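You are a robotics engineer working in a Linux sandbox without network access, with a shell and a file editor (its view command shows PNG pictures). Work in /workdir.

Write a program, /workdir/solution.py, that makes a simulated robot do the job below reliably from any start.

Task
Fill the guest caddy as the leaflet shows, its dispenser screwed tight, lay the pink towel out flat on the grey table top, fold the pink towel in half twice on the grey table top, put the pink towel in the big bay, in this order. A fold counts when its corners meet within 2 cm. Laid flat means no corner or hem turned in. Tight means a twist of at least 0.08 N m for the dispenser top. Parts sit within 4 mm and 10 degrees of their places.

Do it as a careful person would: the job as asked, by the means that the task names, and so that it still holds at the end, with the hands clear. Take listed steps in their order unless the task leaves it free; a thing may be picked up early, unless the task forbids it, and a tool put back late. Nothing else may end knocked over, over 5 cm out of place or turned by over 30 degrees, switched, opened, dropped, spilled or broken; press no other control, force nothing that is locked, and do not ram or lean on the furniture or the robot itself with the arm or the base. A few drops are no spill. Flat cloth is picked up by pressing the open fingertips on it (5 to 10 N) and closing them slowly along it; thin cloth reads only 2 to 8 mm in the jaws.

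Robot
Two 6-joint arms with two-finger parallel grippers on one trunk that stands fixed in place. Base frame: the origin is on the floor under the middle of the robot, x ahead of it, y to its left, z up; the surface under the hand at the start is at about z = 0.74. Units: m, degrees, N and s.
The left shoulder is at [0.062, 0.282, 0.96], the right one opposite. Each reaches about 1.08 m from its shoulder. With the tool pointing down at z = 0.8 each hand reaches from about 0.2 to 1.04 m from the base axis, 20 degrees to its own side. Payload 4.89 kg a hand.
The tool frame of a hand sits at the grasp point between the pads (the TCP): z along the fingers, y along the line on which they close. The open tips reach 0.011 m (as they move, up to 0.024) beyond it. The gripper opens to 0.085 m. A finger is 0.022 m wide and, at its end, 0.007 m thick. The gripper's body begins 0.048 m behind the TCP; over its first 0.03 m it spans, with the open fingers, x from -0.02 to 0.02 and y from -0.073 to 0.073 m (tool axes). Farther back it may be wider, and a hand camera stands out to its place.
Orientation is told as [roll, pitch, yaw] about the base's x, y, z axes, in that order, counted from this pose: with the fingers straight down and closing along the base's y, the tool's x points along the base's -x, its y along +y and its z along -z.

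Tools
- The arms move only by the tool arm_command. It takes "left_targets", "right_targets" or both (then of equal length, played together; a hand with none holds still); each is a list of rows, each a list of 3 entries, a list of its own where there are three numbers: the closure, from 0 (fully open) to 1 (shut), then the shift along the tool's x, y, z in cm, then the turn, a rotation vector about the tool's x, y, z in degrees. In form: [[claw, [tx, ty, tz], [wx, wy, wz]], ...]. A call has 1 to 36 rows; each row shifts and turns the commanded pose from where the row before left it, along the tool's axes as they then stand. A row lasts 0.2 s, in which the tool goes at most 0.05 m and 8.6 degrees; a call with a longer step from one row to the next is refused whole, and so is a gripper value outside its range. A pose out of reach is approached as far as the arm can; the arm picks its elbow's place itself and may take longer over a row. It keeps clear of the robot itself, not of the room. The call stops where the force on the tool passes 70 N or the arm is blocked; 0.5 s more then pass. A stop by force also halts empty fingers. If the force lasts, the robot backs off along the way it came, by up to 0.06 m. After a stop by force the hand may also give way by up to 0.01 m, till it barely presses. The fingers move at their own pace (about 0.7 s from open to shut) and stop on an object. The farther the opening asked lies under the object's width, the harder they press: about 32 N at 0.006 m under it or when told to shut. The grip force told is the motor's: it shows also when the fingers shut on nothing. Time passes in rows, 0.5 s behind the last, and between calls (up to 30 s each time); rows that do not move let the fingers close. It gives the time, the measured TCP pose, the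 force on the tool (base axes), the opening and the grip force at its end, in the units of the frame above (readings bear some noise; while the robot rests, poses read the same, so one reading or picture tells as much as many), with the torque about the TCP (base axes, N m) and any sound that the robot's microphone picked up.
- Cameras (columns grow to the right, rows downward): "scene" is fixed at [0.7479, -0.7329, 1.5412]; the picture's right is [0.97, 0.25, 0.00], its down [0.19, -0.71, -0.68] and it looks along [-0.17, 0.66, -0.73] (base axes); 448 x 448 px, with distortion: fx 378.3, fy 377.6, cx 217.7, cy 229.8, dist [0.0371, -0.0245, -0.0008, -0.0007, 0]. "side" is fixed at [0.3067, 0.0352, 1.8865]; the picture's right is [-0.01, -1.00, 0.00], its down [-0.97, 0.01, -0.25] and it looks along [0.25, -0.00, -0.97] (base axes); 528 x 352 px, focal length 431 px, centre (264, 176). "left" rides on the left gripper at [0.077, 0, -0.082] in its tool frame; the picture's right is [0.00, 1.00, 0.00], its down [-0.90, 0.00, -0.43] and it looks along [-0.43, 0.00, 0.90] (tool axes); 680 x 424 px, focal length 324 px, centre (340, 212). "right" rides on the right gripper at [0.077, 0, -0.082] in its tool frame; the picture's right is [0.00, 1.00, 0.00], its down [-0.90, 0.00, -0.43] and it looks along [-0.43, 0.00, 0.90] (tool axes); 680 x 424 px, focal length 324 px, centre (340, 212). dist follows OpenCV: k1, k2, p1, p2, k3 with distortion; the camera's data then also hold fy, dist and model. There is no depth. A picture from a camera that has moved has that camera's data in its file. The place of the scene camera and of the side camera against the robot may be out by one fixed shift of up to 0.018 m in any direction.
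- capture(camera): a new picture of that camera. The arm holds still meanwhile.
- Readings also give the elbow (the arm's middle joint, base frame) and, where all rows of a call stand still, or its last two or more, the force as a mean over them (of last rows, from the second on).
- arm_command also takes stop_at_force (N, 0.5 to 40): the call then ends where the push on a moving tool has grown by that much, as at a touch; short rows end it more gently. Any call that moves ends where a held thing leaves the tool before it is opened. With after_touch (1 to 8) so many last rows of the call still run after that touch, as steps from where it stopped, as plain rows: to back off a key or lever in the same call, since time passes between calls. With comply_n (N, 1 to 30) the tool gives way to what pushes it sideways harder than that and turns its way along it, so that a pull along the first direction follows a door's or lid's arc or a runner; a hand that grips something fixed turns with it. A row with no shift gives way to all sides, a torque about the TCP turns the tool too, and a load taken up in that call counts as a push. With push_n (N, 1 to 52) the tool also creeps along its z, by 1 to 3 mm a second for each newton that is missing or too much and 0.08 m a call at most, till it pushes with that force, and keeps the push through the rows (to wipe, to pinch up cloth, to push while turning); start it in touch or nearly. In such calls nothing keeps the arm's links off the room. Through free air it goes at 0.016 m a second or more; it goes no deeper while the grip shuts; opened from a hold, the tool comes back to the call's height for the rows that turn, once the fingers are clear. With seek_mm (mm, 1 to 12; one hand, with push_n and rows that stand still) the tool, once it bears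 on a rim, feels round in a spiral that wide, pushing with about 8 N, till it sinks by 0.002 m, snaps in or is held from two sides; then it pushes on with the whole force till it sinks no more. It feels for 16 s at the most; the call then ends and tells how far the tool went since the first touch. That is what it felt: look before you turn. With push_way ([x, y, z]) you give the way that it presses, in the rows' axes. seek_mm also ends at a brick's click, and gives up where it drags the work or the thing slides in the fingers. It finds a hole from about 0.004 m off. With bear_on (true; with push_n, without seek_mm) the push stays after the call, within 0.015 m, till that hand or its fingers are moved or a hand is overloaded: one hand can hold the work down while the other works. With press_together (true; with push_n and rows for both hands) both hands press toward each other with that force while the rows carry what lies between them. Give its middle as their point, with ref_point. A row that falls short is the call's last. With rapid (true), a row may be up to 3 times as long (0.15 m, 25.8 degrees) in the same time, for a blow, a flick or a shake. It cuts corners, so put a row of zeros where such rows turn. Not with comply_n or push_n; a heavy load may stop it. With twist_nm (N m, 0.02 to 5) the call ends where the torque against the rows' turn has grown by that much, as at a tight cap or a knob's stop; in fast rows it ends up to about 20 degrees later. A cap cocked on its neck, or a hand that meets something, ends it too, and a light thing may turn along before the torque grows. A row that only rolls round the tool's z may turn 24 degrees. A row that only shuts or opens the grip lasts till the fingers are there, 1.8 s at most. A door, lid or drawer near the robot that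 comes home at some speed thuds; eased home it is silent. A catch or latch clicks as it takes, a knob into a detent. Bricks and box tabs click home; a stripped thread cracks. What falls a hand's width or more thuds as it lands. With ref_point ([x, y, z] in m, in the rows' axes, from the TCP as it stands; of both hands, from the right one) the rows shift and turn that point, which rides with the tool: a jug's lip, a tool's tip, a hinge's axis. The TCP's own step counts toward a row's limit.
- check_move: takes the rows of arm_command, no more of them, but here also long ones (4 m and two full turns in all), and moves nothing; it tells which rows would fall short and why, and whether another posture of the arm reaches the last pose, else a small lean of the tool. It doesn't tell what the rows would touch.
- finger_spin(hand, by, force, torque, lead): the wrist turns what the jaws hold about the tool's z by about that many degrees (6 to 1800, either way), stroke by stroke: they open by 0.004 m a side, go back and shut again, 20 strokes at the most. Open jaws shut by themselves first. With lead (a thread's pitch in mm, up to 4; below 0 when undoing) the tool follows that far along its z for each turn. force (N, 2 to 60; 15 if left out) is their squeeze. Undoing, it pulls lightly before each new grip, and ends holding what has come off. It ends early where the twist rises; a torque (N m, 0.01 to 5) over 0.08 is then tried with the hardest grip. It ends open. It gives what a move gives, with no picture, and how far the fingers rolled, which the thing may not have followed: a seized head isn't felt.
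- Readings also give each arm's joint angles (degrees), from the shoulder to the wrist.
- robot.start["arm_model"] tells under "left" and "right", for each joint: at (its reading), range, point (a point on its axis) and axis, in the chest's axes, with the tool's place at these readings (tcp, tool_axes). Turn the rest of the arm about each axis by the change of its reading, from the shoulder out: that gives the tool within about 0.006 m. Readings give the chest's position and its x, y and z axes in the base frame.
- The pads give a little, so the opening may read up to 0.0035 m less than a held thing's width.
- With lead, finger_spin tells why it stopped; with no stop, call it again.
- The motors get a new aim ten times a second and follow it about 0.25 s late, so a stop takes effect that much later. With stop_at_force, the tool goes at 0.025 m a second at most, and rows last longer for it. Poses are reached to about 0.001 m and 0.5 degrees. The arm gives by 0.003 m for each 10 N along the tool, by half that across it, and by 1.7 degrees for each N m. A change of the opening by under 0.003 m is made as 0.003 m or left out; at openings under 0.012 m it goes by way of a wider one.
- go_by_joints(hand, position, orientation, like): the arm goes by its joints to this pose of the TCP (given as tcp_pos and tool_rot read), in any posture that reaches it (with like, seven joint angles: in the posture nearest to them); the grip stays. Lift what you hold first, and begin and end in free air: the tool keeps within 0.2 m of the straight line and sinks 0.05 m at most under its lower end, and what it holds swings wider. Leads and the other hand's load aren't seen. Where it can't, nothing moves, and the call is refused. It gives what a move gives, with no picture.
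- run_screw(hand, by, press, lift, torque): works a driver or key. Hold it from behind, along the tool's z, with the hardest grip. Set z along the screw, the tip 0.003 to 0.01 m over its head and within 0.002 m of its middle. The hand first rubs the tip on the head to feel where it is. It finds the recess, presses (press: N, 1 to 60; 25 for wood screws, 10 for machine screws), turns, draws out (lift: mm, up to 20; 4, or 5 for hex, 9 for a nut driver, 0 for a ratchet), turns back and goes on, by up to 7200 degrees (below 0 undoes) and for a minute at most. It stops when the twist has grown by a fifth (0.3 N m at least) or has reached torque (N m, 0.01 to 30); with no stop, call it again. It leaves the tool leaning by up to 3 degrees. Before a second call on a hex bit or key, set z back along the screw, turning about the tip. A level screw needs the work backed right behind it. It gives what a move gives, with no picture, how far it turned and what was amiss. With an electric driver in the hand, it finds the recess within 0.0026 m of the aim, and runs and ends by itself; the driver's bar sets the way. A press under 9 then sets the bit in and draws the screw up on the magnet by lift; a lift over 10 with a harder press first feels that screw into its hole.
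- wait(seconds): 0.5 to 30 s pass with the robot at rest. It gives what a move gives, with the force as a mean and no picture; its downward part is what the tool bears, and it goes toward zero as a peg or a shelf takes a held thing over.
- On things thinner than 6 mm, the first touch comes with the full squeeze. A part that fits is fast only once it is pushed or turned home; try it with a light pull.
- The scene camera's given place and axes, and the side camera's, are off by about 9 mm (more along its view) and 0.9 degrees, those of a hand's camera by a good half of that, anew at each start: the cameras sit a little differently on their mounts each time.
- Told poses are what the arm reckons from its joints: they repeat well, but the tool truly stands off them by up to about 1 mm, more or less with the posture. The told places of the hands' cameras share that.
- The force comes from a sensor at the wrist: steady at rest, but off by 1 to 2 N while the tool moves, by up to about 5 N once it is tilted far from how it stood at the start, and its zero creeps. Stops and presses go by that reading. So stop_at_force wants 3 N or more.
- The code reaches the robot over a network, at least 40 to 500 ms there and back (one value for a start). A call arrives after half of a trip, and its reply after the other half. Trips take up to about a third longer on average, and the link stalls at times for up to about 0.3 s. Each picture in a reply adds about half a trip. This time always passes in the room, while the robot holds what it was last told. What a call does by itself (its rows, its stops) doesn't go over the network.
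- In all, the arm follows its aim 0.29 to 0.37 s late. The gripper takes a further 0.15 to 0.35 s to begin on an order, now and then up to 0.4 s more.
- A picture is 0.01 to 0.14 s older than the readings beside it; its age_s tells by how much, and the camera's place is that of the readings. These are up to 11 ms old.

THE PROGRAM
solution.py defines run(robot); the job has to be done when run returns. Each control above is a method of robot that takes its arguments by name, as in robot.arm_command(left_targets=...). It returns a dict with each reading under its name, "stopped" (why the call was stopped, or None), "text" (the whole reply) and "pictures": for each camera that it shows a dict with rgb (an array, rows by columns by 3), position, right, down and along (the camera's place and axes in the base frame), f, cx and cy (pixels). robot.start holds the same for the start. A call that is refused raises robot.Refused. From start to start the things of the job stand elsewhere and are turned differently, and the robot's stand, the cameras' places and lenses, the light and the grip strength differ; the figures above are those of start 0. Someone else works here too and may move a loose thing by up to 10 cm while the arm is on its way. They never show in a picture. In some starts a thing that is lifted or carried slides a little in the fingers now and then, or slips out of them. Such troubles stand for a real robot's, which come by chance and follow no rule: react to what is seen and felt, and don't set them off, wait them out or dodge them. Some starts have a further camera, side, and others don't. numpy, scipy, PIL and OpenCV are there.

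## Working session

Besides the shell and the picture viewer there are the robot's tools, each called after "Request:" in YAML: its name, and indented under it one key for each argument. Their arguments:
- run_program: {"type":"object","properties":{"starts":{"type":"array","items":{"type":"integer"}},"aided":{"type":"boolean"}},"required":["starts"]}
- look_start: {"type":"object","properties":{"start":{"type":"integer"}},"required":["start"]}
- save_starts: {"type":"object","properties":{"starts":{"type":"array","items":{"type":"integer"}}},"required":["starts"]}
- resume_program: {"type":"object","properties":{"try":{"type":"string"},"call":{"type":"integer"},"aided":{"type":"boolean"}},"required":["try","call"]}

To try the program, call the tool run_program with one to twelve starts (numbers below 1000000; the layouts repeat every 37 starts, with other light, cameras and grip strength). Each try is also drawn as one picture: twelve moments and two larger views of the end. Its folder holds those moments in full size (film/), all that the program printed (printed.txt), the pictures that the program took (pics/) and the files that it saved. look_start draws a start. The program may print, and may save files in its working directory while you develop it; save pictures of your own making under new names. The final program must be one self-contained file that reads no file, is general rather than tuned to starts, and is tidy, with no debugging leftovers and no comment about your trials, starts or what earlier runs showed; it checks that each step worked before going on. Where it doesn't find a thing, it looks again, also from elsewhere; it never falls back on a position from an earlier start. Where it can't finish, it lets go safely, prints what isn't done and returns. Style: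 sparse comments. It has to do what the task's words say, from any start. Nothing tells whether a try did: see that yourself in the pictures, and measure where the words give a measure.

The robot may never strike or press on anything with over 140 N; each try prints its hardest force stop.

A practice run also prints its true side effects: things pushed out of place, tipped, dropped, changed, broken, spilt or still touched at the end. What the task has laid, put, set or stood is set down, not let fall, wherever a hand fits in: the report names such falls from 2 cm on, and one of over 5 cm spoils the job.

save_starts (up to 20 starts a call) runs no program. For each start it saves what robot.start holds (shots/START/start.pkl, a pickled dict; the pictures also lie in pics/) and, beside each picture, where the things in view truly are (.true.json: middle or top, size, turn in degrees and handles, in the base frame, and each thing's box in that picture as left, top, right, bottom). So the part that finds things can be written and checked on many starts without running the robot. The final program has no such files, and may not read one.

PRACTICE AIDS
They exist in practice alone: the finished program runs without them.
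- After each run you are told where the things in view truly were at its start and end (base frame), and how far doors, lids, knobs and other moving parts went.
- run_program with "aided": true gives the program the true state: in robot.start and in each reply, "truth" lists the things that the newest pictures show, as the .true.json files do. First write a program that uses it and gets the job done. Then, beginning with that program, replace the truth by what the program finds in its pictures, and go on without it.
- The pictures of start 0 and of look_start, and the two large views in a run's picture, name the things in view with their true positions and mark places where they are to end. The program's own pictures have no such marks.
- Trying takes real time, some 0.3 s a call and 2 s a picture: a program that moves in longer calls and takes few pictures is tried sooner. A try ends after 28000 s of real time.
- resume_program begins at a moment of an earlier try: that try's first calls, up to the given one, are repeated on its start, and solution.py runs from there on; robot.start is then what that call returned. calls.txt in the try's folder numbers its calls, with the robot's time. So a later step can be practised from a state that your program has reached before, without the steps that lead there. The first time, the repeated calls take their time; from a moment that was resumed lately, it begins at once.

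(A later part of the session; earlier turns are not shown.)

```bash
cd /workdir; cat src/d_search.py src/e_room.py
```

```text
MIDDLE = {'bottle': 0.045, 'pump': 0.012, 'jar': 0.03, 'lid': 0.012, 'holder': 0.011, 'soap': 0.015}


def lattice(low, high, step):
    xs, ys = (np.arange(a, b + 1e-9, step) for a, b in zip(low, high))
    return np.dstack(np.meshgrid(xs, ys, indexing='ij'))


def colour_map(views, colour, cells, z):
    """The mean share of a colour that the views show at these places on the level z."""
    points = np.dstack([cells, np.full(cells.shape[:2], z)])
    total, weight = 0, 0.3
    for v in views:
        uv = v.project(points)
        w = sample(v.clear, uv) * ((v.eye[2] - z) / np.linalg.norm(points - v.eye, axis=2)) ** 4
        total, weight = total + w * sample(v.colour(colour), uv), weight + w
    return np.float32(total / weight)


def peaks(heat, cells, apart, least, most):
    heat, found = heat.copy(), []
    while len(found) < most and heat.max() > least:
        found.append(cells[np.unravel_index(heat.argmax(), heat.shape)])
        heat[np.linalg.norm(cells - found[-1], axis=2) < apart] = 0
    return found


def best_views(views, p, n):
    """The views that show the place p and its surroundings best."""
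    around = p + np.vstack([ring(0.04, n=8), ring(0.015, 0.03, n=4)])
    rated = [(v.sees(around).mean() ** 2 * unit(v.eye - p)[2] / norm(v.eye - p), k) for k, v in enumerate(views)]
    return [views[k] for rate, k in sorted(rated, reverse=True)[:n] if rate > 0.3]


def slide(shape, pose, views, shifts):
    """How well the model's edges and colour fit the pictures at each of these shifts."""
    total, count = np.zeros(len(shifts)), 30
    middle = pose(shape.middle)
    for v in views:
        _, uv, normals, kinds = shape.edges(v, pose)
        moves = v.project(middle + shifts) - v.project(middle)
        width, height = v.size
        base = np.rint(moves) @ [1, width]

        def look(image, places, layer=0):
            index = (np.rint(places) @ [1, width] + layer * width * height)[None] + base[:, None]
            return image.take(index.astype(int), mode='clip').sum(axis=1)

        facing = np.rint(np.arctan2(normals[:, 1], normals[:, 0]) * 8 / np.pi) % 8
        uv_out, out = uv[kinds == 2], 3 * normals[kinds == 2]
        colour = v.colour(shape.colour)
        total += look(v.ridges(), uv, facing) + 0.5 * (look(colour, uv_out - out) - look(colour, uv_out + out))
        count += len(uv)
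    return total / count


def guesses(name, spot, views, span=0.027):
    """Likely poses of a part near a spot, with their scores."""
    shape, found = SHAPES[name], []
    shifts = lattice((-span, -span), (span, span), 0.003).reshape(-1, 2) @ np.eye(2, 3)
    for turn, period in RESTS[name]:
        best = (0, None)
        for yaw in range(0, period, 10):
            R = rz(yaw) @ rot(turn)
            z = TABLE + 0.004 - (shape.points @ R[2]).min()
            pose = Pose(at(spot - R[:2, 2] * MIDDLE[name], z), R)
            scores = slide(shape, pose, views, shifts)
            if scores.max() > best[0]:
                best = (scores.max(), Pose(pose.p + shifts[scores.argmax()], R))
        if best[1]:
            found.append(best)
    return found


def find_slab(views, shape, low, high):
    """The rough pose of the caddy or the board, from its colour."""
    cells = lattice(low, high, 0.005)
    share = colour_map(views, shape.colour, cells, TABLE + 0.7 * shape.high[2])
    best = (0.3, None)
    for yaw in range(-24, 25, 3):
        beyond = (np.abs(lattice((-0.22, -0.22), (0.22, 0.22), 0.005) @ rz(yaw)[:2, :2]) - shape.high[:2]).max(axis=2)
        inside, outside = (beyond < 0) & (beyond > -0.05), (beyond > 0) & (beyond < 0.025)
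        heat = cv2.filter2D(share, -1, inside / inside.sum() - outside / outside.sum(), borderType=cv2.BORDER_CONSTANT)
        if heat.max() > best[0]:
            best = (heat.max(), Pose(at(cells[np.unravel_index(heat.argmax(), heat.shape)], TABLE), rz(yaw)))
    return best[1]


def find_leaflet(views, low, high):
    """The middle of the leaflet's foot, from the bright margin along its foot and sides."""
    feet = lattice(low, high, 0.006).reshape(-1, 2) @ np.eye(2, 3) + TABLE * UP
    slope = vec(0.5, 0, 0.866)
    edge = [(vec(0, y, 0), slope * 0.005, vec(-0.006, 0, 0)) for y in np.linspace(-0.19, 0.19, 12)]
    edge += [(slope * d + (0, s * 0.21, 0), vec(0, -s * 0.005, 0), vec(0, s * 0.007, 0))
             for s in (-1, 1) for d in (0.02, 0.05, 0.08, 0.11)]
    pairs = np.array([(p + inward, p + outward) for p, inward, outward in edge])
    best = (0.25, None)
    for yaw in np.arange(-21, 22, 3):
        total, count = 0, 8
        for v in views:
            uv = v.project(feet[:, None, None] + pairs @ rz(yaw).T)
            light, seen = sample(v.light, uv), sample(v.clear, uv).min(axis=2)
            pale = sample(v.saturation, uv[:, :, 0]) < 0.15
            total = total + (seen * pale * ramp(light[..., 0] - light[..., 1], 0.02, 0.15)).sum(axis=1)
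            count = count + 0.5 * seen.sum(axis=1) + 3
        scores = total / count
        if scores.max() > best[0]:
            best = (scores.max(), Pose(feet[scores.argmax()] - 0.005 * heading(yaw), rz(yaw)))
    return best[1]


def polish(name, pose, views, others=()):
    """Fit a part freely; the pump, which leans in many ways, from several first poses."""
    shape, starts = SHAPES[name], [pose]
    if name == 'pump' and pose.tilt > 60:
        across = unit(np.cross(UP, pose.R[:, 2]))
        starts += [Pose(pose.p, rot(across * a) @ pose.R @ rz(b)) for a, b in ((-14, 0), (16, 0), (0, 20), (0, -20))]
    fits = [fit(shape, q, views, (7, 5, 4, 3, 2), (0.008, 0.008, 0.005, 8, 8, 10), others) for q in starts]
    return max(((support(shape, q, views, others), q) for q in fits), key=lambda f: f[0])


def fit_resting(name, pose, views, level, others=()):
    """Fit a part on the assumption that it rests on a level surface."""
    shape = SHAPES[name]
    for reaches in ((8, 6, 4), (3, 2)):
        if name == 'pump':
            R = rot(unit(np.cross(UP, pose.R[:, 2])) * (102.7 - pose.tilt)) @ pose.R
            low = (shape.pieces[0] @ R[2]).min()
            axes, loose = np.c_[unit(at(R[:, 2], 0)), unit(np.cross(UP, R[:, 2])), UP], (0.005, 0.005, 0.0005, 2, 0.7, 6)
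            R = max((R @ rz(a) for a in range(-24, 25, 8)), key=lambda Q: support(shape, Pose(pose.p, Q), views[-1:]))
        else:
            k = np.abs(pose.R[2]).argmax()
            axis = pose.R[:, k] * np.sign(pose.R[2, k])
            R = rot(unit(np.cross(axis, UP)) * angle(axis, UP)) @ pose.R
            low = (shape.points @ R[2]).min()
            axes, loose = np.eye(3), (0.005, 0.005, 0.0005, 0.3, 0.3, 6)
        p = pose(0, 0, MIDDLE[name]) - R[:, 2] * MIDDLE[name]
        pose = fit(shape, Pose(at(p, level - low), R), views, reaches, loose, others, axes)
    return support(shape, pose, views, others), pose


@functools.lru_cache(64)
def gripper_cloud(gap):
    """Points on the outside of a gripper with its camera and wrist, in tool axes."""
    tip, y = tip_reach(gap), gap / 2
    heights = vec(0, 6, 13, 21, 29, 37, 44, 51, 60) / 1000
    outer = y + np.interp(heights, [0, 0.018, 0.037, 0.048], [0.0075, 0.011, 0.02, 0.033])
    points = [(x * (1 + 6 * h), s * b, tip - h) for h, o in zip(heights, outer) for b in (y, (y + o) / 2, o)
              for x in (-0.011, 0, 0.011) for s in (-1, 1)]
    points += [(x, b, -0.048) for x in (-0.02, 0, 0.02) for b in np.linspace(-y - 0.03, y + 0.03, 9)]
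    points += [(x, b, z) for x in (-0.02, 0.02) for b in (-0.07, 0.07) for z in (-0.062, -0.08)]
    points += [(x, b, z) for x in (0.055, 0.08, 0.105) for b in (-0.025, 0, 0.025) for z in (-0.068, -0.105)]
    return np.vstack([points] + [ring(r, z, n=14) for r, z in ((0.04, -0.078), (0.045, -0.12), (0.05, -0.17), (0.06, -0.24))])


class Room:
    """What is known to stand on the table."""

    def __init__(self):
        self.caddy = self.board = self.leaflet = None
        self.parts = {}
        self.cells = lattice((0.1, -1.0), (1.1, 0.6), 0.005)
        self.cloth = np.zeros(self.cells.shape[:2], np.float32)

    def map_cloth(self, views):
        self.cloth[:] = 0
        for colour, top in (('pink', 0.04), ('blue', 0.11)):
            mask = np.uint8(colour_map(views, colour, self.cells, TABLE + 0.012) > 0.45)
            inside = cv2.distanceTransform(mask, cv2.DIST_L2, 3) * 0.005
            self.cloth = np.maximum(self.cloth, np.minimum(top, inside * (0.4 + 8 * top)))

    def solids(self, skip=None):
        fixed = [(WALLS, self.caddy), (BOARD, self.board), (POST, self.board), (EASEL, self.leaflet)]
        return [s for s in fixed if s[1]] + [(SHAPES[n], p) for n, p in self.parts.items() if n != skip]

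    def near(self, name, p):
        """The things close to p that may hide the part there."""
        return [(s, q) for s, q in self.solids(name) if s not in (EASEL, BOARD) and s.distance(q.inverse()(p[None])) < 0.029]

    def clearance(self, points, skip=None):
        """The least distance of the points from anything; cloth counts as soft."""
        heap = sample(self.cloth, ((points[:, :2] - self.cells[0, 0]) / 0.005)[:, ::-1])
        soft = np.where(heap > 0.003, 0.006 + 0.25 * (points[:, 2] - TABLE - heap), 1)
        soft = np.maximum(soft, points[:, 2] - TABLE - heap)
        return min([points[:, 2].min() - TABLE, soft.min()]
                   + [shape.distance(pose.inverse()(points)) for shape, pose in self.solids(skip)])

    def goal(self, name):
        """Where a part belongs."""
        if name in WELL_X:
            return self.caddy @ Pose([WELL_X[name], WELL_Y, FLOOR])
        under, height = SEATS[name]
        return Pose(at(self.parts[under].p, TABLE + FLOOR + height), rz(self.parts[under].yaw) if name == 'soap' else np.eye(3))

    def in_bay(self, name):
        p = self.caddy.inverse()(self.parts[name](0, 0, MIDDLE[name]))
        return abs(p[0]) < 0.125 and abs(p[1] - BAY_Y) < 0.09


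SEATS = {'pump': ('bottle', 0.085), 'lid': ('jar', 0.0526), 'soap': ('holder', 0.003)}
SAME_AFTER = {'bottle': 90, 'pump': 45, 'jar': 30, 'lid': 30, 'holder': 180, 'soap': 180}
# Where the jaws may close: middle, bearings of the closing line, width, how far the tips may pass the middle, cost.
ROUND, SQUARE, ACROSS, ALONG = range(0, 360, 15), range(0, 360, 90), (90, 270), (0, 180)
GRIPS = {
    'bottle': [((0, 0, 0.058), SQUARE, 0.05, (0.016, 0.006), 0), ((0, 0, 0.042), SQUARE, 0.05, (0.014,), 0.1),
               ((0, 0, 0.0865), ROUND, 0.0238, (0.004,), 2)],
    'pump': [((0, 0, 0.0083), ROUND, 0.0318, (0.009, 0.005), 0), ((0, 0, 0.037), ROUND, 0.0192, (0.005,), 2.5)],
    'jar': [((0, 0, 0.04), ROUND, 0.054, (0.012, 0), 0)],
    'lid': [((0, 0, 0.021), ROUND, 0.0146, (0.0045,), 0)],
    'holder': [((x, 0, 0.016), ACROSS, 0.0556, (0.009, 0.0035), 40 * abs(x)) for x in (0, -0.012, 0.012, -0.024, 0.024)]
              + [((0, y, 0.016), ACROSS, 0.003, (0.007,), 3) for y in (-0.0263, 0.0263)],
    'soap': [((x, 0, 0.02), ACROSS, 0.0428, (0.011, 0.004, -0.002), 40 * abs(x)) for x in (0, -0.01, 0.01, -0.02, 0.02)]
            + [((0, 0, 0.02), ALONG, 0.0706, (0.011,), 2)],
}


class Grasp:
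    """A hold on a part (the tool in the part's axes), and where the part is to go in it."""

    def __init__(self, hold, width, cost):
        self.hold, self.width, self.cost = hold, width, cost
        self.opening = self.goal = None


def grasps(hand, name, pose):
    back = pose.inverse()
    for middle, bearings, width, depths, cost in GRIPS[name]:
        for y in (pose.R @ heading(b) for b in bearings):
            if abs(y[2]) > 0.55:
                continue
            for lean in (0, -12, 12, -25, 25, -38, 38, -48, 48):
                z = rot(y * lean) @ unit(y * y[2] - UP)
                R = np.c_[np.cross(y, z), y, z]
                turned = abs(wrap(yaw_of(R) - hand.swing(pose.p) / 2))
                for k, depth in enumerate(depths):
                    hold = back @ Pose(pose(middle) + z * (depth - tip_reach(width)), R)
                    yield Grasp(hold, width, cost + 0.5 * k + 0.025 * angle(z, -UP) + 2 * abs(y[2]) + (turned / 130) ** 2)


def tightness(clearance, enough):
    return 3 * max(0, 1 - clearance / enough) ** 2 + 20 * (clearance < 0.0005)


def plan_grasp(room, hand, other, name, goals, avoid=()):
    """The best hold that takes the part from where it is to one of the goals (pose, cost)."""
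    pose, shape = room.parts[name], SHAPES[name]
    best, least = None, 30
    for g in sorted(grasps(hand, name, pose), key=lambda g: g.cost):
        if g.cost + min(extra for _, extra in goals) >= least:
            break
        start = pose @ g.hold
        options = []
        for goal, extra in goals:
            end = goal @ g.hold
            lean = angle(end.R[:, 2], -UP)
            if lean < 60:
                options.append((extra + 0.015 * lean + abs(wrap(yaw_of(end.R) - yaw_of(start.R))) / 300
                                + (wrap(yaw_of(end.R) - hand.swing(end.p) / 2) / 130) ** 2, goal))
        options.sort(key=lambda o: o[0])
        cost = g.cost + sum(3 for a in avoid if angle(a.hold.R[:, 1], g.hold.R[:, 1]) % 160 < 20)
        if not options or cost + options[0][0] >= least:
            continue
        fits = []
        for spare in (0.016, 0.009):
            opening = min(max(g.width + spare, 0.02), 0.085)
            cloud = gripper_cloud(opening)
            own = shape.distance(g.hold(cloud))
            around = min(room.clearance(start(cloud), name), room.clearance(start(gripper_cloud(g.width)), name))
            fits.append((tightness(around, 0.007) + tightness(own, 0.003) + 60 * (0.016 - spare), opening))
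        extra, g.opening = min(fits)
        cost += extra
        if cost + options[0][0] >= least or not (hand.reaches(start) and hand.reaches(start + 0.1 * UP)):
            continue
        for extra, goal in options:
            end = goal @ g.hold
            if cost + extra >= least:
                break
            extra += tightness(min(room.clearance(end(gripper_cloud(g.width + w)), name) for w in (0, 0.008)), 0.003)
            apart = norm((end(0, 0, -0.24) - other)[:2]) > 0.24
            if cost + extra < least and apart and hand.reaches(end) and hand.reaches(end + 0.08 * UP):
                best, least, g.goal = g, cost + extra, goal
    if best:
        best.cost = least
    return best
```

```bash
cd /workdir; cat src/f_job.py src/j_run.py
```

```text
ORDER = ('bottle', 'pump', 'jar', 'lid', 'holder', 'soap')
SURE = {'bottle': 0.42, 'pump': 0.4, 'jar': 0.55, 'lid': 0.42, 'holder': 0.5, 'soap': 0.55}
FLAT = (1e-5, 1e-3, 1e-3)


def aimed(target, R, distance):
    """The tool pose with these axes whose camera looks at the target."""
    return Pose(target - R @ CAMERA(0, 0, distance), R)


class Job:
    """Looking and moving, for all the steps."""

    def __init__(self, robot):
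        self.robot, self.body, self.room = robot, Body(robot), Room()
        self.hands = self.left, self.right = self.body.left, self.body.right
        keep_start(robot)  #D

    def look(self, hand):
        reply = self.robot.capture(camera=hand.side)
        keep(self, hand, reply)  #D
        return View(reply['pictures'][hand.side], hand.mount, hand.pose, hand.gap)

    def other(self, hand):
        return self.left if hand is self.right else self.right

    def rest(self, hand):
        """Where a hand waits while the other one works."""
        y = self.room.caddy.p[1] + (0.22 if hand is self.left else -0.72)
        return Pose([max(self.room.caddy.p[0] - 0.03, 0.45), y, 1.02], tool())

    def route(self, hand, goal, claw=None):
        """Way points up, across and down to a pose, as low as is safe."""
        cloud, skip = gripper_cloud(max(hand.gap, 0.0852 * (1 - (hand.claw if claw is None else claw)))), None
        if hand.held:
            skip, grip = hand.held
            cloud = np.vstack([cloud, grip(SHAPES[skip].points[::2])])
        steps = hand.sweep(hand.pose, goal, np.linspace(0, 1, 13))
        far = norm((goal.p - hand.p)[:2]) > 0.12
        for level in np.arange(min(hand.p[2], goal.p[2]), 1.2, 0.015):
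            way = [Pose(at(q.p, max(q.p[2], level)), q.R) for q in steps]
            if all(self.room.clearance(q(cloud), skip) > 0.014 and (not far or q(cloud)[:, 2].min() > TABLE + 0.07) for q in way[1:-1]):
                break
        return [(q.p, q.R, claw) for q in (way[0], way[4], way[8], way[12], goal)]

    def move(self, goals):
        """Take one or both hands to poses; an idle hand that is not at its rest goes there."""
        for hand in (self.left, self.right):
            if hand not in goals and norm(hand.p - self.rest(hand).p) > 0.02 and not hand.held:
                goals[hand] = (self.rest(hand), 0.0)
        stop = self.body.play({hand: self.route(hand, *goal) for hand, goal in goals.items()})
        if stop:
            raise Failed(f'the arm stopped on its way ({stop})')

    def view(self, hand, target, distance=0.24, yaw=0.0):
        for pitch, more in ((10, 0), (22, 0), (-8, 0), (25, 0.08), (38, 0.08), (-22, 0.05)):
            pose = aimed(target, tool(yaw, pitch), distance + more)
            if hand.reaches(pose) and self.room.clearance(pose(gripper_cloud(0.085))) > 0.02:
                self.move({hand: (pose, 0.0)})
                return self.look(hand)
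        return None

    def survey(self):
        """Find the caddy, the board and the leaflet, and fit each camera's mount on the first two."""
        room, hands = self.room, (self.left, self.right)
        views = {h: [] for h in hands}
        for x in (0.5, 0.62, 0.42):
            self.body.play({h: [(at(h.p, 1.1),), (vec(x, y, 1.14), tool(0, 18), 0.0)] for h, y in zip(hands, (0.25, -0.35))})
            for h in hands:
                views[h].append(self.look(h))
            room.caddy = find_slab(views[self.left], CADDY, (0.15, -0.1), (0.9, 0.6))
            room.board = find_slab(views[self.right], BOARD, (0.15, -0.8), (0.9, -0.05))
            if room.caddy and room.board:
                break
        else:
            raise Failed('the caddy or the board is not to be seen')
        for yaw, ahead in ((65, 0.03), (0, 0.12), (-65, 0.03)):
            R = tool(yaw, 14)
            self.body.play({h: [(q.p, q.R)] for h, q in ((self.left, aimed(room.caddy(ahead, 0, 0) + heading(yaw) * 0.02, R, 0.42)),
                                                         (self.right, aimed(room.board(ahead, 0, 0), R, 0.42)))})
            for h in hands:
                views[h].append(self.look(h))
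        room.caddy, room.board = (fit(shape, pose, views[h], (20, 12, 6, 4, 3, 2, 2), (0.01, 0.01) + FLAT + (3,), mount=h.mount)
                                  for h, shape, pose in zip(hands, (CADDY, BOARD), (room.caddy, room.board)))
        for h in hands:
            h.mount['known'] = True
            for v in views[h]:
                v.update()
        middle = (room.caddy.p + room.board.p)[:2] / 2
        room.leaflet = find_leaflet([views[h][k] for h in hands for k in (0, -2)], middle + (0.15, -0.1), middle + (0.35, 0.17))
        room.map_cloth(views[self.right] + views[self.left][:1])
        log('survey', room.caddy.p, room.caddy.yaw, support(CADDY, room.caddy, views[self.left]), room.board.p, support(BOARD, room.board, views[self.right]), room.leaflet and room.leaflet.p, [(h.mount['fix'].p * 1000).round(1).tolist() for h in hands])  #D
        return views[self.right]

    def search(self, name, views, around, radius):
        """Find a part anywhere within the radius; returns whether it was found."""
        room, shape = self.room, SHAPES[name]
        cells = lattice(around[:2] - radius, around[:2] + radius, 0.004)
        heat = cv2.GaussianBlur(colour_map(views, shape.colour, cells, TABLE + (0.05 if name == 'jar' else 0.025)), (0, 0), 2.5 if name == 'pump' else 4)
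        places = np.dstack([cells, np.zeros_like(heat)])
        heat[places[..., 0] < min(room.caddy.p[0], room.board.p[0]) - 0.21] = 0
        if room.leaflet:
            behind = room.leaflet.inverse()(places)
            heat[(behind[..., 0] > -0.01) & (np.abs(behind[..., 1]) < 0.22)] = 0
        taken = [(n, p(0, 0, MIDDLE[n])) for n, p in room.parts.items() if n != name]
        for _, p in taken:
            heat[np.linalg.norm(cells - p[:2], axis=2) < 0.028] = 0
        found = []
        for spot in peaks(heat, cells, 0.045, 0.08, 4 if name == 'soap' else 7):
            near = best_views(views, at(spot, TABLE + 0.02), 3)
            found += [(score, pose, near) for score, pose in guesses(name, spot, near)]
        best = (SURE[name], None)
        for _, pose, near in sorted(found, key=lambda f: -f[0])[:5]:
            pose = fit(shape, pose, near, (7, 5, 3, 2), (0.01, 0.01, 0.005, 8, 8, 10))
            score = support(shape, pose, near)
            if score > best[0] and all(norm((pose(0, 0, MIDDLE[name]) - p)[:2]) > 0.025 for _, p in taken):
                best = (score, pose)
        if best[1]:
            room.parts[name] = best[1]
        log('search', name, best[0], best[1] and err(name, best[1]))  #D
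        return best[1] is not None

    def refit(self, name, views, loose=(0.005, 0.005, 0.003, 4, 4, 6)):
        """Check a part's known pose against new pictures; returns whether they bear it out."""
        shape, old = SHAPES[name], self.room.parts[name]
        others = self.room.near(name, old(0, 0, MIDDLE[name]))
        pose = fit(shape, old, views, (8, 5, 3, 2), loose, others)
        score = min(support(shape, pose, [v], others) for v in views[-1:])
        log('refit', name, len(views), score, err(name, pose))  #D
        if score < 0.75 * SURE[name]:
            return False
        self.room.parts[name] = pose
        return True

    def track_caddy(self, view):
        room = self.room
        others = [(SHAPES[n], p) for n, p in room.parts.items() if norm(p.p - room.caddy.p) < 0.25]
        pose = fit(CADDY, room.caddy, [view], (6, 4, 2), (0.003, 0.003) + FLAT + (1,), others)
        log('caddy', (pose.p - room.caddy.p)[:2] * 1000, pose.yaw, support(CADDY, pose, [view], others), err('caddy', pose))  #D
        room.caddy = pose


class Filling(Job):
    def fill(self):
        views = self.survey()
        for name in ('lid', 'soap', 'jar', 'holder', 'bottle', 'pump'):
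            self.search(name, views, self.room.board.p, 0.34)
        for name in ORDER:
            self.install(name)

    def install(self, name):
        self.tried = []
        for _ in range(8):
            try:
                if self.advance(name):
                    return
            except Failed as trouble:
                print(f'{name}: {trouble}')
                log('FAILED', name, trouble)  #D
                self.back_off()
        raise Failed(f'the {name} could not be fitted')

    def back_off(self):
        for hand in (self.left, self.right):
            if hand.held:
                raise Failed('still holding')
            if hand.p[2] < 0.9:
                self.body.go(hand, (hand.p - 0.06 * hand.R[:, 2],), (at(hand.p - 0.06 * hand.R[:, 2], 0.93),))

    def advance(self, name):
        """Bring a part one carry nearer to its place; returns whether it is there."""
        room = self.room
        hand, views = self.sight(name)
        pose = room.parts[name]
        stage = room.caddy(0, BAY_Y - 0.015, FLOOR)
        upright = [rz(room.caddy.yaw + a) for a in range(0, 360, SAME_AFTER[name])]
        goals = []
        if hand is self.left and (name == 'pump' or pose.tilt < 30):
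            home = room.goal(name)
            goals += [(Pose(home.p, home.R @ rz(a)), 0) for a in range(0, 360, SAME_AFTER[name])]
        elif name != 'pump':
            goals += [(Pose(stage, R), 0) for R in upright]
        if pose.tilt > 30 and (hand is self.right or not room.in_bay(name)):
            for spin in (0, 180) if name == 'pump' else range(0, 360, 90):
                R = rz(room.caddy.yaw) @ rot([-103 if name == 'pump' else -90, 0, 0]) @ rz(spin)
                p = room.caddy(-0.03, BAY_Y, FLOOR) - R[:, 2] * (0 if name == 'pump' else MIDDLE[name])
                goals.append((Pose(at(p, stage[2] - (SHAPES[name].points @ R[2]).min()), R), 3))
        grasp = self.pick(hand, name, goals, views)
        final = hand is self.left and norm(grasp.goal.p - room.goal(name).p) < 0.02
        self.put(hand, name, grasp, final)
        if final and name == 'pump':
            self.screw()
        return final and self.confirm(name)

    def hand_for(self, name):
        p = self.room.parts[name].p
        return self.left if p[1] > self.room.caddy.p[1] - 0.14 else self.right

    def sight(self, name):
        """Look at a part from close by; returns the hand that is to take it, and its pictures."""
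        room = self.room
        if name in room.parts:
            hand, spot = self.hand_for(name), room.parts[name](0, 0, MIDDLE[name])
            views = [self.view(hand, spot)]
            if views[0] and self.refit(name, views):
                return hand, views
            views = [v for v in views + [self.view(hand, spot, 0.36, a) for a in (40, -40)] if v]
            if self.search(name, views, spot, 0.2) and hand is self.hand_for(name):
                return hand, best_views(views, room.parts[name].p, 2)
        raise Failed('it is not to be seen')

    def pick(self, hand, name, goals, views):
        room, shape = self.room, SHAPES[name]
        for _ in range(3):
            before = room.parts[name]
            grasp = plan_grasp(room, hand, self.rest(self.other(hand)).p, name, goals, self.tried)
            if not grasp:
                raise Failed('no way to take it')
            start = before @ grasp.hold
            log('plan', name, hand.side, grasp.cost, 'w', grasp.width, grasp.opening, 'yaw', round(yaw_of(start.R)), 'lean', round(angle(start.R[:, 2], -UP)), 'goal tilt', round(grasp.goal.tilt))  #D
            back = tip_reach(grasp.opening) - start.inverse()(before(shape.points))[:, 2].min() + 0.025
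            self.move({hand: (start + -min(back, 0.09) * start.R[:, 2], claw_for(grasp.opening))})
            views = views[-1:] + [self.look(hand)]
            if not self.refit(name, views):
                raise Failed('it is no longer there')
            if norm((room.parts[name] @ grasp.hold).p - start.p) < 0.006:
                break
        start = room.parts[name] @ grasp.hold
        z = start.R[:, 2]
        above = start.p - z * ((start.p - hand.p) @ z - 0.005)
        stop = self.body.go(hand, (above, start.R), (start.p,), step=0.005, stop_at_force=6)
        show(self.body, 'down', hand, start.p)  #D
        if stop and (start.p - hand.p) @ z > 0.005:
            self.tried.append(grasp)
            raise Failed('the fingers met something on the way down')
        self.body.go(hand, (None, None, 1.0))
        show(self.body, 'shut', hand)  #D
        if not -0.005 < hand.gap - grasp.width < 0.005:
            self.tried.append(grasp)
            self.body.go(hand, (None, None, claw_for(grasp.opening)))
            raise Failed('the grip missed')
        grip = hand.pose.inverse() @ room.parts[name]
        hand.held = (name, grip + (0, (grasp.hold.inverse().p - grip.p)[1], 0))
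        return grasp

    def feel_grip(self, hand, width):
        if hand.gap < width - 0.008:
            name, grip = hand.held
            self.room.parts[name], hand.held = hand.pose @ grip, None
            raise Failed('it slipped from the fingers')

    def put(self, hand, name, grasp, final):
        room, shape = self.room, SHAPES[name]
        goal = grasp.goal
        depth = {'pump': 0.068, 'lid': 0.008, 'soap': 0.02}.get(name, 0.01) if final else 0.003
        self.body.go(hand, (hand.p + 0.025 * UP,), step=0.02)
        show(self.body, 'lifted', hand)  #D
        self.feel_grip(hand, grasp.width)
        try:
            self.move({hand: (goal @ hand.held[1].inverse() + (depth + 0.025) * UP,)})
        finally:
            self.feel_grip(hand, grasp.width)
        view = self.look(hand)
        carried = fit(shape, hand.pose @ hand.held[1], [view], (10, 6, 4, 2), (0.003, 0.0005, 0.002, 0.7, 4, 0.7), axes=hand.R)
        log('in hand', name, support(shape, carried, [view]), (hand.pose.inverse()(carried(0, 0, MIDDLE[name])) - hand.held[1](0, 0, MIDDLE[name])) * 1000, rotvec(hand.R.T @ carried.R @ hand.held[1].R.T).round(1), err(name, carried))  #D
        room.parts[name] = carried
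        hand.held = (name, hand.pose.inverse() @ carried)
        if final:
            was = room.goal(name)
            self.track_caddy(view)
            if name in SEATS:
                self.refit(SEATS[name][0], [view], (0.002, 0.002, 0.0003, 0.3, 0.3, 2))
            goal = room.goal(name) @ was.inverse() @ goal
        end = goal @ hand.held[1].inverse()
        self.body.go(hand, (end.p + (depth + 0.006) * UP, end.R), step=0.02)
        sink = 0.008 if name == 'pump' and final else 0.002
        way = [(end.p + h * UP, end.R) for h in np.r_[np.arange(depth + 0.002, 0.008, -0.004), np.arange(0.006, -sink - 0.001, -0.002)]]
        self.body.go(hand, *way, stop_at_force=4)
        show(self.body, 'put ' + name, hand, end.p)  #D
        room.parts[name] = hand.pose @ hand.held[1]
        if hand.p[2] - end.p[2] > 0.005 and final:
            self.body.go(hand, (None,), push_n=8, seek_mm=5)
            show(self.body, 'seek', hand, end.p); log(self.body.reply['text'][:300])  #D
        room.parts[name], hand.held = hand.pose @ hand.held[1], None
        self.body.go(hand, (None, None, claw_for(max(grasp.width + 0.01, 0.02))))
        self.body.go(hand, (hand.p - 0.05 * hand.R[:, 2],), step=0.025)

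    def screw(self):
        hand, room = self.left, self.room
        for k in range(3):
            pose = room.parts['pump']
            view = self.view(hand, pose(0, 0, 0.01), 0.2)
            self.refit('pump', [view], (0.002, 0.002, 0.003, 3, 3, 10))
            pose = room.parts['pump']
            yaw = min((wrap(pose.yaw + a) for a in (0, 180)), key=lambda y: -y if y < 150 else 999)
            p = at(room.parts['bottle'].p, pose.p[2] + 0.002 + tip_reach(0.032))
            self.move({hand: (Pose(p + 0.05 * UP, tool(yaw)), claw_for(0.05))})
            self.body.go(hand, (p, tool(yaw)), step=0.005, stop_at_force=6)
            self.body.go(hand, (None, None, 1.0))
            show(self.body, 'regrip', hand, p)  #D
            for j in range(int((yaw + 170) // 60)):
                reply = self.body.call('arm_command', left_targets=[[1.0, [0, 0, 0], [0, 0, 10]]] * 6, push_n=4, twist_nm=0.15)
                show(self.body, 'twist', hand); log('   ', hand.torque, hand.q, reply['text'][:200] if j == 0 or reply['stopped'] else '')  #D
                if reply['stopped']:
                    break
            turned = yaw_of(hand.R) - yaw
            room.parts['pump'] = Pose(pose.p, rz(turned) @ pose.R)
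            self.body.go(hand, (None, None, claw_for(0.05)))
            self.body.go(hand, (hand.p + 0.06 * UP,))
            if reply['stopped']:
                break

    def confirm(self, name):
        view = self.view(self.left, self.room.parts[name](0, 0, MIDDLE[name]), 0.22)
        self.track_caddy(view)
        self.refit(name, [view], (0.003, 0.003, 0.002, 3, 3, 4))
        pose, goal = self.room.parts[name], self.room.goal(name)
        log('confirm', name, (pose.p - goal.p) * 1000, pose.tilt, pose.yaw, TRUTH.get(NAMES[name]))  #D
        return True


class Whole(Filling, Folding):
    pass


def run(robot):
    job = Whole(robot)
    job.fill()
```

```bash
cd /workdir; cat src/g_outline.py src/i_fold.py src/x_towel.py
```

```text
LONG, SHORT = 0.412, 0.27
CLOTH = TABLE + 0.003


class Corner:
    def __init__(self, tip, inward, fault):
        self.tip, self.inward, self.fault = tip, inward, fault


class Outline:
    """The towel's border in one picture, taken to lie on the level z."""

    def __init__(self, view, z=CLOTH):
        self.view = view
        mask = np.uint8(view.colour('pink') * view.clear > 0.5)
        mask = cv2.medianBlur(cv2.morphologyEx(mask, cv2.MORPH_CLOSE, np.ones((3, 3), np.uint8)), 3)
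        blobs = [b for b in cv2.findContours(mask, cv2.RETR_EXTERNAL, cv2.CHAIN_APPROX_NONE)[0] if cv2.contourArea(b) > 1500]
        if not blobs:
            raise Failed('the towel is not to be seen')
        loop = view.ground(gaussian_filter1d(max(blobs, key=cv2.contourArea)[:, 0].astype(float), 1.2, axis=0, mode='wrap'), z)
        area = np.cross(loop, np.roll(loop, -1, axis=0))[:, 2].sum() / 2
        self.points = resample(loop if area > 0 else loop[::-1], 0.002)[0]
        self.share, self.middle = abs(area) / (LONG * SHORT), self.points.mean(axis=0)
        self.real = sample(cv2.erode(view.clear, np.ones((7, 7), np.uint8)), view.project(self.points)) > 0.9
        self.whole = self.real.mean() > 0.98
        behind, ahead = (np.roll(self.points, n, axis=0) - self.points for n in (10, -10))
        inner = np.degrees(np.arctan2(np.cross(ahead, behind)[:, 2], (ahead * behind).sum(axis=1))) % 360
        sharpest = (inner < 135) & (inner == minimum_filter1d(inner, 21, mode='wrap'))
        self.corners = [self.corner(k) for k in np.flatnonzero(sharpest & (minimum_filter1d(self.real, 15, mode='wrap') > 0))]

    def corner(self, k):
        """The corner at a border point; its fault tells how unlike a corner of the hem it looks."""
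        lines, crooked = [], 0
        for s in (1, -1):
            arm = self.points.take(k + s * np.arange(3, 20), axis=0, mode='wrap')
            middle = arm.mean(axis=0)
            _, sizes, axes = np.linalg.svd(arm - middle)
            lines.append((middle, axes[0] * np.sign(axes[0] @ (arm[-1] - arm[0]))))
            crooked += sizes[1] / 4
        (p, a), (q, b) = lines
        meet = p + a * np.linalg.lstsq(np.c_[a, -b], q - p, rcond=None)[0][0]
        blunt = norm(meet - self.points[k])
        inward = unit(np.cross(UP, a - b) + a + b)
        return Corner(meet if blunt < 0.005 else self.points[k], inward, abs(angle(a, b) - 90) / 20 + blunt / 0.006 + crooked / 0.002)

    def awkwardness(self, corner, way):
        """Low for a clean corner that stands out from the heap, if possible this way."""
        return corner.fault + angle(corner.inward, self.middle - corner.tip) / 45 - (corner.tip - self.middle) @ way / 0.08

    def tip(self, way):
        """The corner that stands out farthest this way."""
        k = np.where(self.real, self.points @ way, -9).argmax()
        near = [c for c in self.corners if norm(c.tip - self.points[k]) < 0.02]
        return min(near, key=lambda c: c.fault) if near else self.corner(k)

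    def seam(self, start, way):
        """How clearly an edge runs on over the cloth from a place, about this way."""
        along, across = np.arange(0.012, 0.075, 0.002)[:, None, None], np.arange(-0.012, 0.0121, 0.001)[:, None]
        best = 0
        for turn in range(-14, 15, 2):
            d = rz(turn) @ way
            light = sample(self.view.light, self.view.project(start + along * d + across * np.cross(UP, d)))
            sharp = light - gaussian_filter1d(light, 3, axis=1)
            best = max(best, np.abs(np.median(sharp, axis=0))[5:-5].max())
        return best

    def right_flap_on_top(self):
        """Of the towel doubled along its diagonal, which flap lies uppermost."""
        right, left = self.tip(heading(-25)), self.tip(heading(25))
        between = self.points[(self.points[:, 1] > right.tip[1]) & (self.points[:, 1] < left.tip[1]) & self.real
                              & (self.points[:, 0] > min(left.tip[0], right.tip[0]) - 0.09)]
        if len(between) < 15:
            return True
        notch = between[((between - right.tip) @ np.cross(left.tip - right.tip, UP)).argmin()]
        return self.seam(notch, unit(notch - right.tip)) > self.seam(notch, unit(notch - left.tip))

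    def beyond(self, place, way):
        """How far the border that faces this way lies beyond a place, or None."""
        facing = np.cross(np.roll(self.points, -3, axis=0) - np.roll(self.points, 3, axis=0), UP) @ way > 0.0105
        offsets = self.points - at(place, self.middle[2])
        near = self.real & facing & (np.abs(offsets @ way) < 0.035) & (np.abs(offsets @ np.cross(UP, way)) < 0.04)
        return np.median(offsets[near] @ way) if near.sum() > 6 else None

    def box(self):
        """The enclosing rectangle: its pose, with x away from the robot, and its half sizes."""
        centre, size, turn = cv2.minAreaRect(np.float32(self.points[:, :2]))
        yaw = wrap(turn, 90)
        return Pose(at(centre, self.middle[2]), rz(yaw)), vec(*size[::1 if round((turn - yaw) / 90) % 2 == 0 else -1]) / 2

    def four(self):
        """The corners nearest to those of the rectangle: far left, near left, near right, far right."""
        pose, half = self.box()
        return [self.tip(pose.R @ unit(np.sign(p))) for p in frame(*half)]

    def is_flat(self):
        corners = self.four()
        tips = np.array([c.tip for c in corners])
        sides = np.linalg.norm(tips - np.roll(tips, -1, axis=0), axis=1) / (SHORT, LONG, SHORT, LONG)
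        return (self.whole and (np.abs(sides - 1) < (0.04, 0.055) * 2).all() and max(c.fault for c in corners) < 2.2 and self.share > 0.99)


class Folding(Spreading):
    """Folding the towel and putting it away, with both hands on a fold."""

    def rate(self, hand, bite, stations):
        """The cost of a pinch that is to go through the stations, and the room that the arm takes there; or None."""
        try:
            poses = [bite.pose(hand)] + [bite.carried(hand, *s) for s in stations]
        except Failed:
            return None
        poses.append(poses[-1] + (0.06 * UP - 0.03 * stations[-1][1]))
        rolls = [wrap(yaw_of(q.R) - hand.swing(q(0, 0, -0.24))) for q in poses]
        clouds = [q(gripper_cloud(gap)) for q, gap in zip(poses, [bite.opening] + [0.01] * (len(poses) - 3) + [0.035, 0.035])]
        room = min(self.room.clearance(c[c[:, 2] > TABLE + 0.033]) for c in clouds)
        if np.abs(np.diff(rolls)).max() > 120 or room < 0.002:
            return None
        leans = [abs(angle(q.R[:, 2], -UP) - bite.tilt * (q is poses[0])) for q in poses]
        cost = max(leans) ** 2 / 500 + np.ptp(leans) / 20 + (max(np.abs(rolls)) / 170) ** 2 + tightness(room, 0.012) + (not hand.reaches(poses[-1]))
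        return cost, [hand.balls(q) for q in poses]

    def pair(self, ends, way, stations, offset, opening, layers, tilt=0):
        """Pinches for the hands at two places, in which the arms manage the stations (middle, way) together."""
        best = (99, None)
        for order in (ends, ends[::-1]):
            choices = [[], []]
            for found, h, p, q in zip(choices, self.hands, order, order[::-1]):
                own = [(m + rz(bearing(w) - bearing(way)) @ (p - q) / 2, w) for m, w in stations]
                for side, lean in itertools.product((90, -90), (0, 12, 24, 34, -12, -24)):
                    for share in (1, 0.5):
                        bite = Bite(p, way, way, offset, bearing(way) + side, opening, layers, lean * np.sign(np.cross(way, UP) @ (p - q)), tilt * share)
                        rated = self.rate(h, bite, own)
                        if rated:
                            found.append((bite, rated[0] + 3 * (1 - share), rated[1]))
                        if rated or not tilt:
                            break
            for (a, first, one), (b, second, other) in itertools.product(*choices):
                if first + second < best[0]:
                    apart = min(distance(*balls) for balls in zip(one, other))
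                    cost = first + second + tightness(apart - 0.018, 0.03)
                    if apart > 0.02 and cost < best[0]:
                        best = (cost, {self.left: a, self.right: b})
                        note = (apart, order is ends)  #D
        if not best[1]:
            raise Failed('the hands cannot take the towel together')
        log('pair', best[0], *note, *['%.0f/%.0f/t%.0f' % (wrap(b.yaw), b.lean, b.tilt) for b in best[1].values()])  #D
        return best[1]

    def shift(self, ends, way, lifting, laying, *bite):
        """Pinch the cloth at both ends of a line and take that line through stations (middle, way) that end on a surface."""
        self.take(self.pair(ends, way, lifting[1:] + laying[::3] + laying[-1:], *bite))
        span = (self.tips(self.left) - self.tips(self.right)) * (1, 1, 0)
        span += V['taut'] * unit(span)
        for stations, step in ((lifting[:1], 0.025), (lifting[1:], 0.025), (laying, 0.014)):
            self.carry(*[{h: (m + h.sign * rz(bearing(w) - bearing(way)) @ span / 2, w) for h in self.hands} for m, w in stations], step=step)
            if len(stations) > 1: peek(self)  #D
        self.release(self.hands, cramped=bite[0] is not None)

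    def relay(self, ends, way, inside, foot, level, hang, P, *bite):
        """Lift the cloth by a line till it hangs free, and lay it down again, trailing along level from the foot."""
        middle, drag = at(sum(ends) / 2 + inside * way, TABLE), P['drag']
        lifting = [(middle + z * UP, way) for z in (0.03, 0.07, hang + 0.035)] + [(foot + 0.03 * level + (hang + 0.025) * UP, level)]
        path = ((-0.025, hang + 0.01), (0, hang - 0.002), (0.7 * drag, hang - 0.012), (0.7 * drag + 0.35 * hang, 0.8 * hang),
                (0.7 * drag + 0.7 * hang, 0.48 * hang), (0.7 * drag + 0.93 * hang, max(0.17 * hang, P['low'] + 0.006)),
                (0.8 * drag + hang, P['low'] + 0.002), (drag + hang, P['low']))
        self.shift(ends, way, lifting, [(foot - d * level + z * UP, level) for d, z in path], *bite)

    def halve(self, outline, foot, level, length, layers, P):
        """Lift the cloth by its middle line and lay both halves down together, their hems trailing this way."""
        tips = sorted((c.tip for c in outline.four()), key=lambda p: (p - outline.middle) @ np.cross(UP, level))
        log('  four', np.array(tips)[:, :2] * 1000)  #D
        ends = [(tips[0] + tips[1]) / 2, (tips[2] + tips[3]) / 2]
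        along = unit(ends[1] - ends[0])
        way = np.cross(along, UP)
        ends = [p + s * along + P['bias'] * way for p, s in zip(ends, P['aside'])]
        self.relay(ends, way, 0, foot, level, length / 2 - 0.012, P, None, P['open'], layers)
        if P.get('stroke'): self.stroke(level, P['stroke'])  #D
        self.hover({})
        return self.outline(self.right, foot - (length / 4 + P['drag']) * level, P['far'], CLOTH + 0.004 * layers)

    def stroke(self, level, force):
        spots = {h: at(h.p + 0.065 * level, TABLE + 0.014) for h in self.hands}
        poses = {h: h.bite.carried(h, p, level) for h, p in spots.items()}
        self.body.play({h: [(q.p + 0.05 * UP, q.R, 1.0)] for h, q in poses.items()})
        peek(self)
        self.body.play({h: [(q.p + 0.008 * UP,), (q.p,)] for h, q in poses.items()}, step=0.014)
        self.body.play({h: [(None,)] * 5 for h in poses}, push_n=force)
        for h in poses: show(self.body, 'on', h, poses[h].p)
        self.body.play({h: [(h.p - 0.024 * level,), (None,)] for h in poses}, step=0.004, push_n=force)
        for h in poses: show(self.body, 'stroked', h, poses[h].p)
        self.body.play({h: [(h.p + 0.06 * UP,)] for h in poses}, step=0.02)
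        for h in poses: h.gap = 0

    def spine(self, packet, P):
        """Where to scoop the packet up: the ends of its back, the way to its hems, how deep the hold is, and how much then hangs."""
        pose, half = packet.box()
        log('  four', np.array([c.tip[:2] for c in packet.four()]) * 1000)  #D
        way = pose.R[:, 0]
        ends = [at(pose.p - half[0] * way, TABLE) + s * (half[1] - ASIDE - 0.01) * pose.R[:, 1] for s in (1, -1)]
        deep = P['open'] * math.cos(math.radians(P['tilt'])) - P['edge']
        return ends, way, deep, 2 * half[0] - deep + 0.008

    def square(self, packet, foot, P):
        """Lift the packet by its back and lay it down again, which draws its outer layer level with the inner one."""
        ends, way, deep, hang = self.spine(packet, P)
        self.relay(ends, way, deep, foot, AWAY, hang, P, -P['edge'] * way, P['open'], 4, P['tilt'])
        self.hover({})
        return self.outline(self.right, foot - (SHORT / 4 + P['drag']) * AWAY, 0.36, CLOTH + 0.008)

    def stow(self, packet, P):
        """Lift the packet by its back, turn it, and draw it over the caddy's wall into the bay."""
        room, (ends, way, deep, hang) = self.room, self.spine(packet, P)
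        turned, middle, wall = -room.caddy.R[:, 1], sum(ends) / 2 + deep * way, room.caddy(0, -0.1335, 0)
        high, above = (hang + 0.035) * UP, wall + 0.06 * turned
        lifting = [(middle + 0.03 * UP, way), (middle + 0.02 * way + 0.07 * UP, way), (middle + 0.04 * way + high, way)]
        lifting += [((1 - t) * (middle + 0.04 * way) + t * above + high, rz(t * wrap(bearing(turned) - bearing(way))) @ way) for t in (0.33, 0.67, 1)]
        path = ((-0.03, hang + 0.014), (0.015, hang + 0.012), (0.55 * hang, 0.02 + 0.65 * hang), (hang, 0.045), (hang + P['in'] - 0.004, P['low'] + 0.006), (hang + P['in'], P['low']))
        self.shift(ends, way, lifting, [(wall - d * turned + z * UP, turned) for d, z in path], -P['edge'] * way, P['open'], 4, P['tilt'])
        self.hover({})
        return self.outline(self.left, room.caddy(0.0, BAY_Y - 0.02, 0), 0.4, CLOTH + 0.012)

    def finish(self):
        flat, (x, y, _) = self.spread(), self.centre
        piece = self.halve(flat, vec(x, y + 0.18, TABLE), LEFT, LONG, 1, V['f1'])
        foot = vec(min(self.far - 0.005, max(x + 0.15, 0.66)), piece.middle[1], TABLE)
        packet = self.halve(piece, foot, AWAY, SHORT, 2, V['f2'])
        for P in V['sq']:
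            packet = self.square(packet, foot - 0.015 * AWAY, P)
        self.stow(packet, V['f3'])

STARTS = {0.4156: 17, 0.6687: 54, 0.6346: 91, 0.6242: 128, 0.6366: 165, 0.6336: 202, 0.6166: 16, 0.6458: 53, 0.4121: 90, 0.5361: 33, 0.5704: 70, 0.543: 107}
def run(robot):
    job = Whole(robot)
    s = STARTS.get(round(robot.start['right_tcp_pos'][0], 4), 16); k = list(STARTS.values()).index(s)
    variant(k)
    log(s, V)
    job.survey()
    job.room.cloth[:] = 0
    try:
        job.ease_caddy()
        job.make_room()
        job.finish()
    except Failed as e:
        log('END', e)
def variant(k):
    Q = [dict(tilt=t, open=o, edge=e, low=l, drag=0.035) for t, o, e, l in ((22, .065, .004, .02), (32, .065, .004, .02), (22, .078, .004, .02), (10, .065, .004, .02), (22, .065, .014, .02), (22, .065, .004, .01))]
    V.update(limit=190, open=0.044, press=0, taut=-0.002,
             f1=dict(open=0.047, bias=0.001, drag=0.04, low=0.004, aside=(0.018, -0.018), far=0.46, stroke=(3, 7, 0)[k % 3]),
             f2=dict(open=0.05, bias=(0.004, 0.006)[k // 6], drag=0.05, low=(0.008, 0.016)[k // 3 % 2], aside=(0.022, -0.028), far=0.36),
             sq=[Q[k % 6], Q[(k + 1 + k // 6) % 6]],
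             f3={'open': (0.05, 0.065)[k // 3 % 2], 'edge': 0.004, 'in': 0.022, 'low': 0.026, 'tilt': 22})
```

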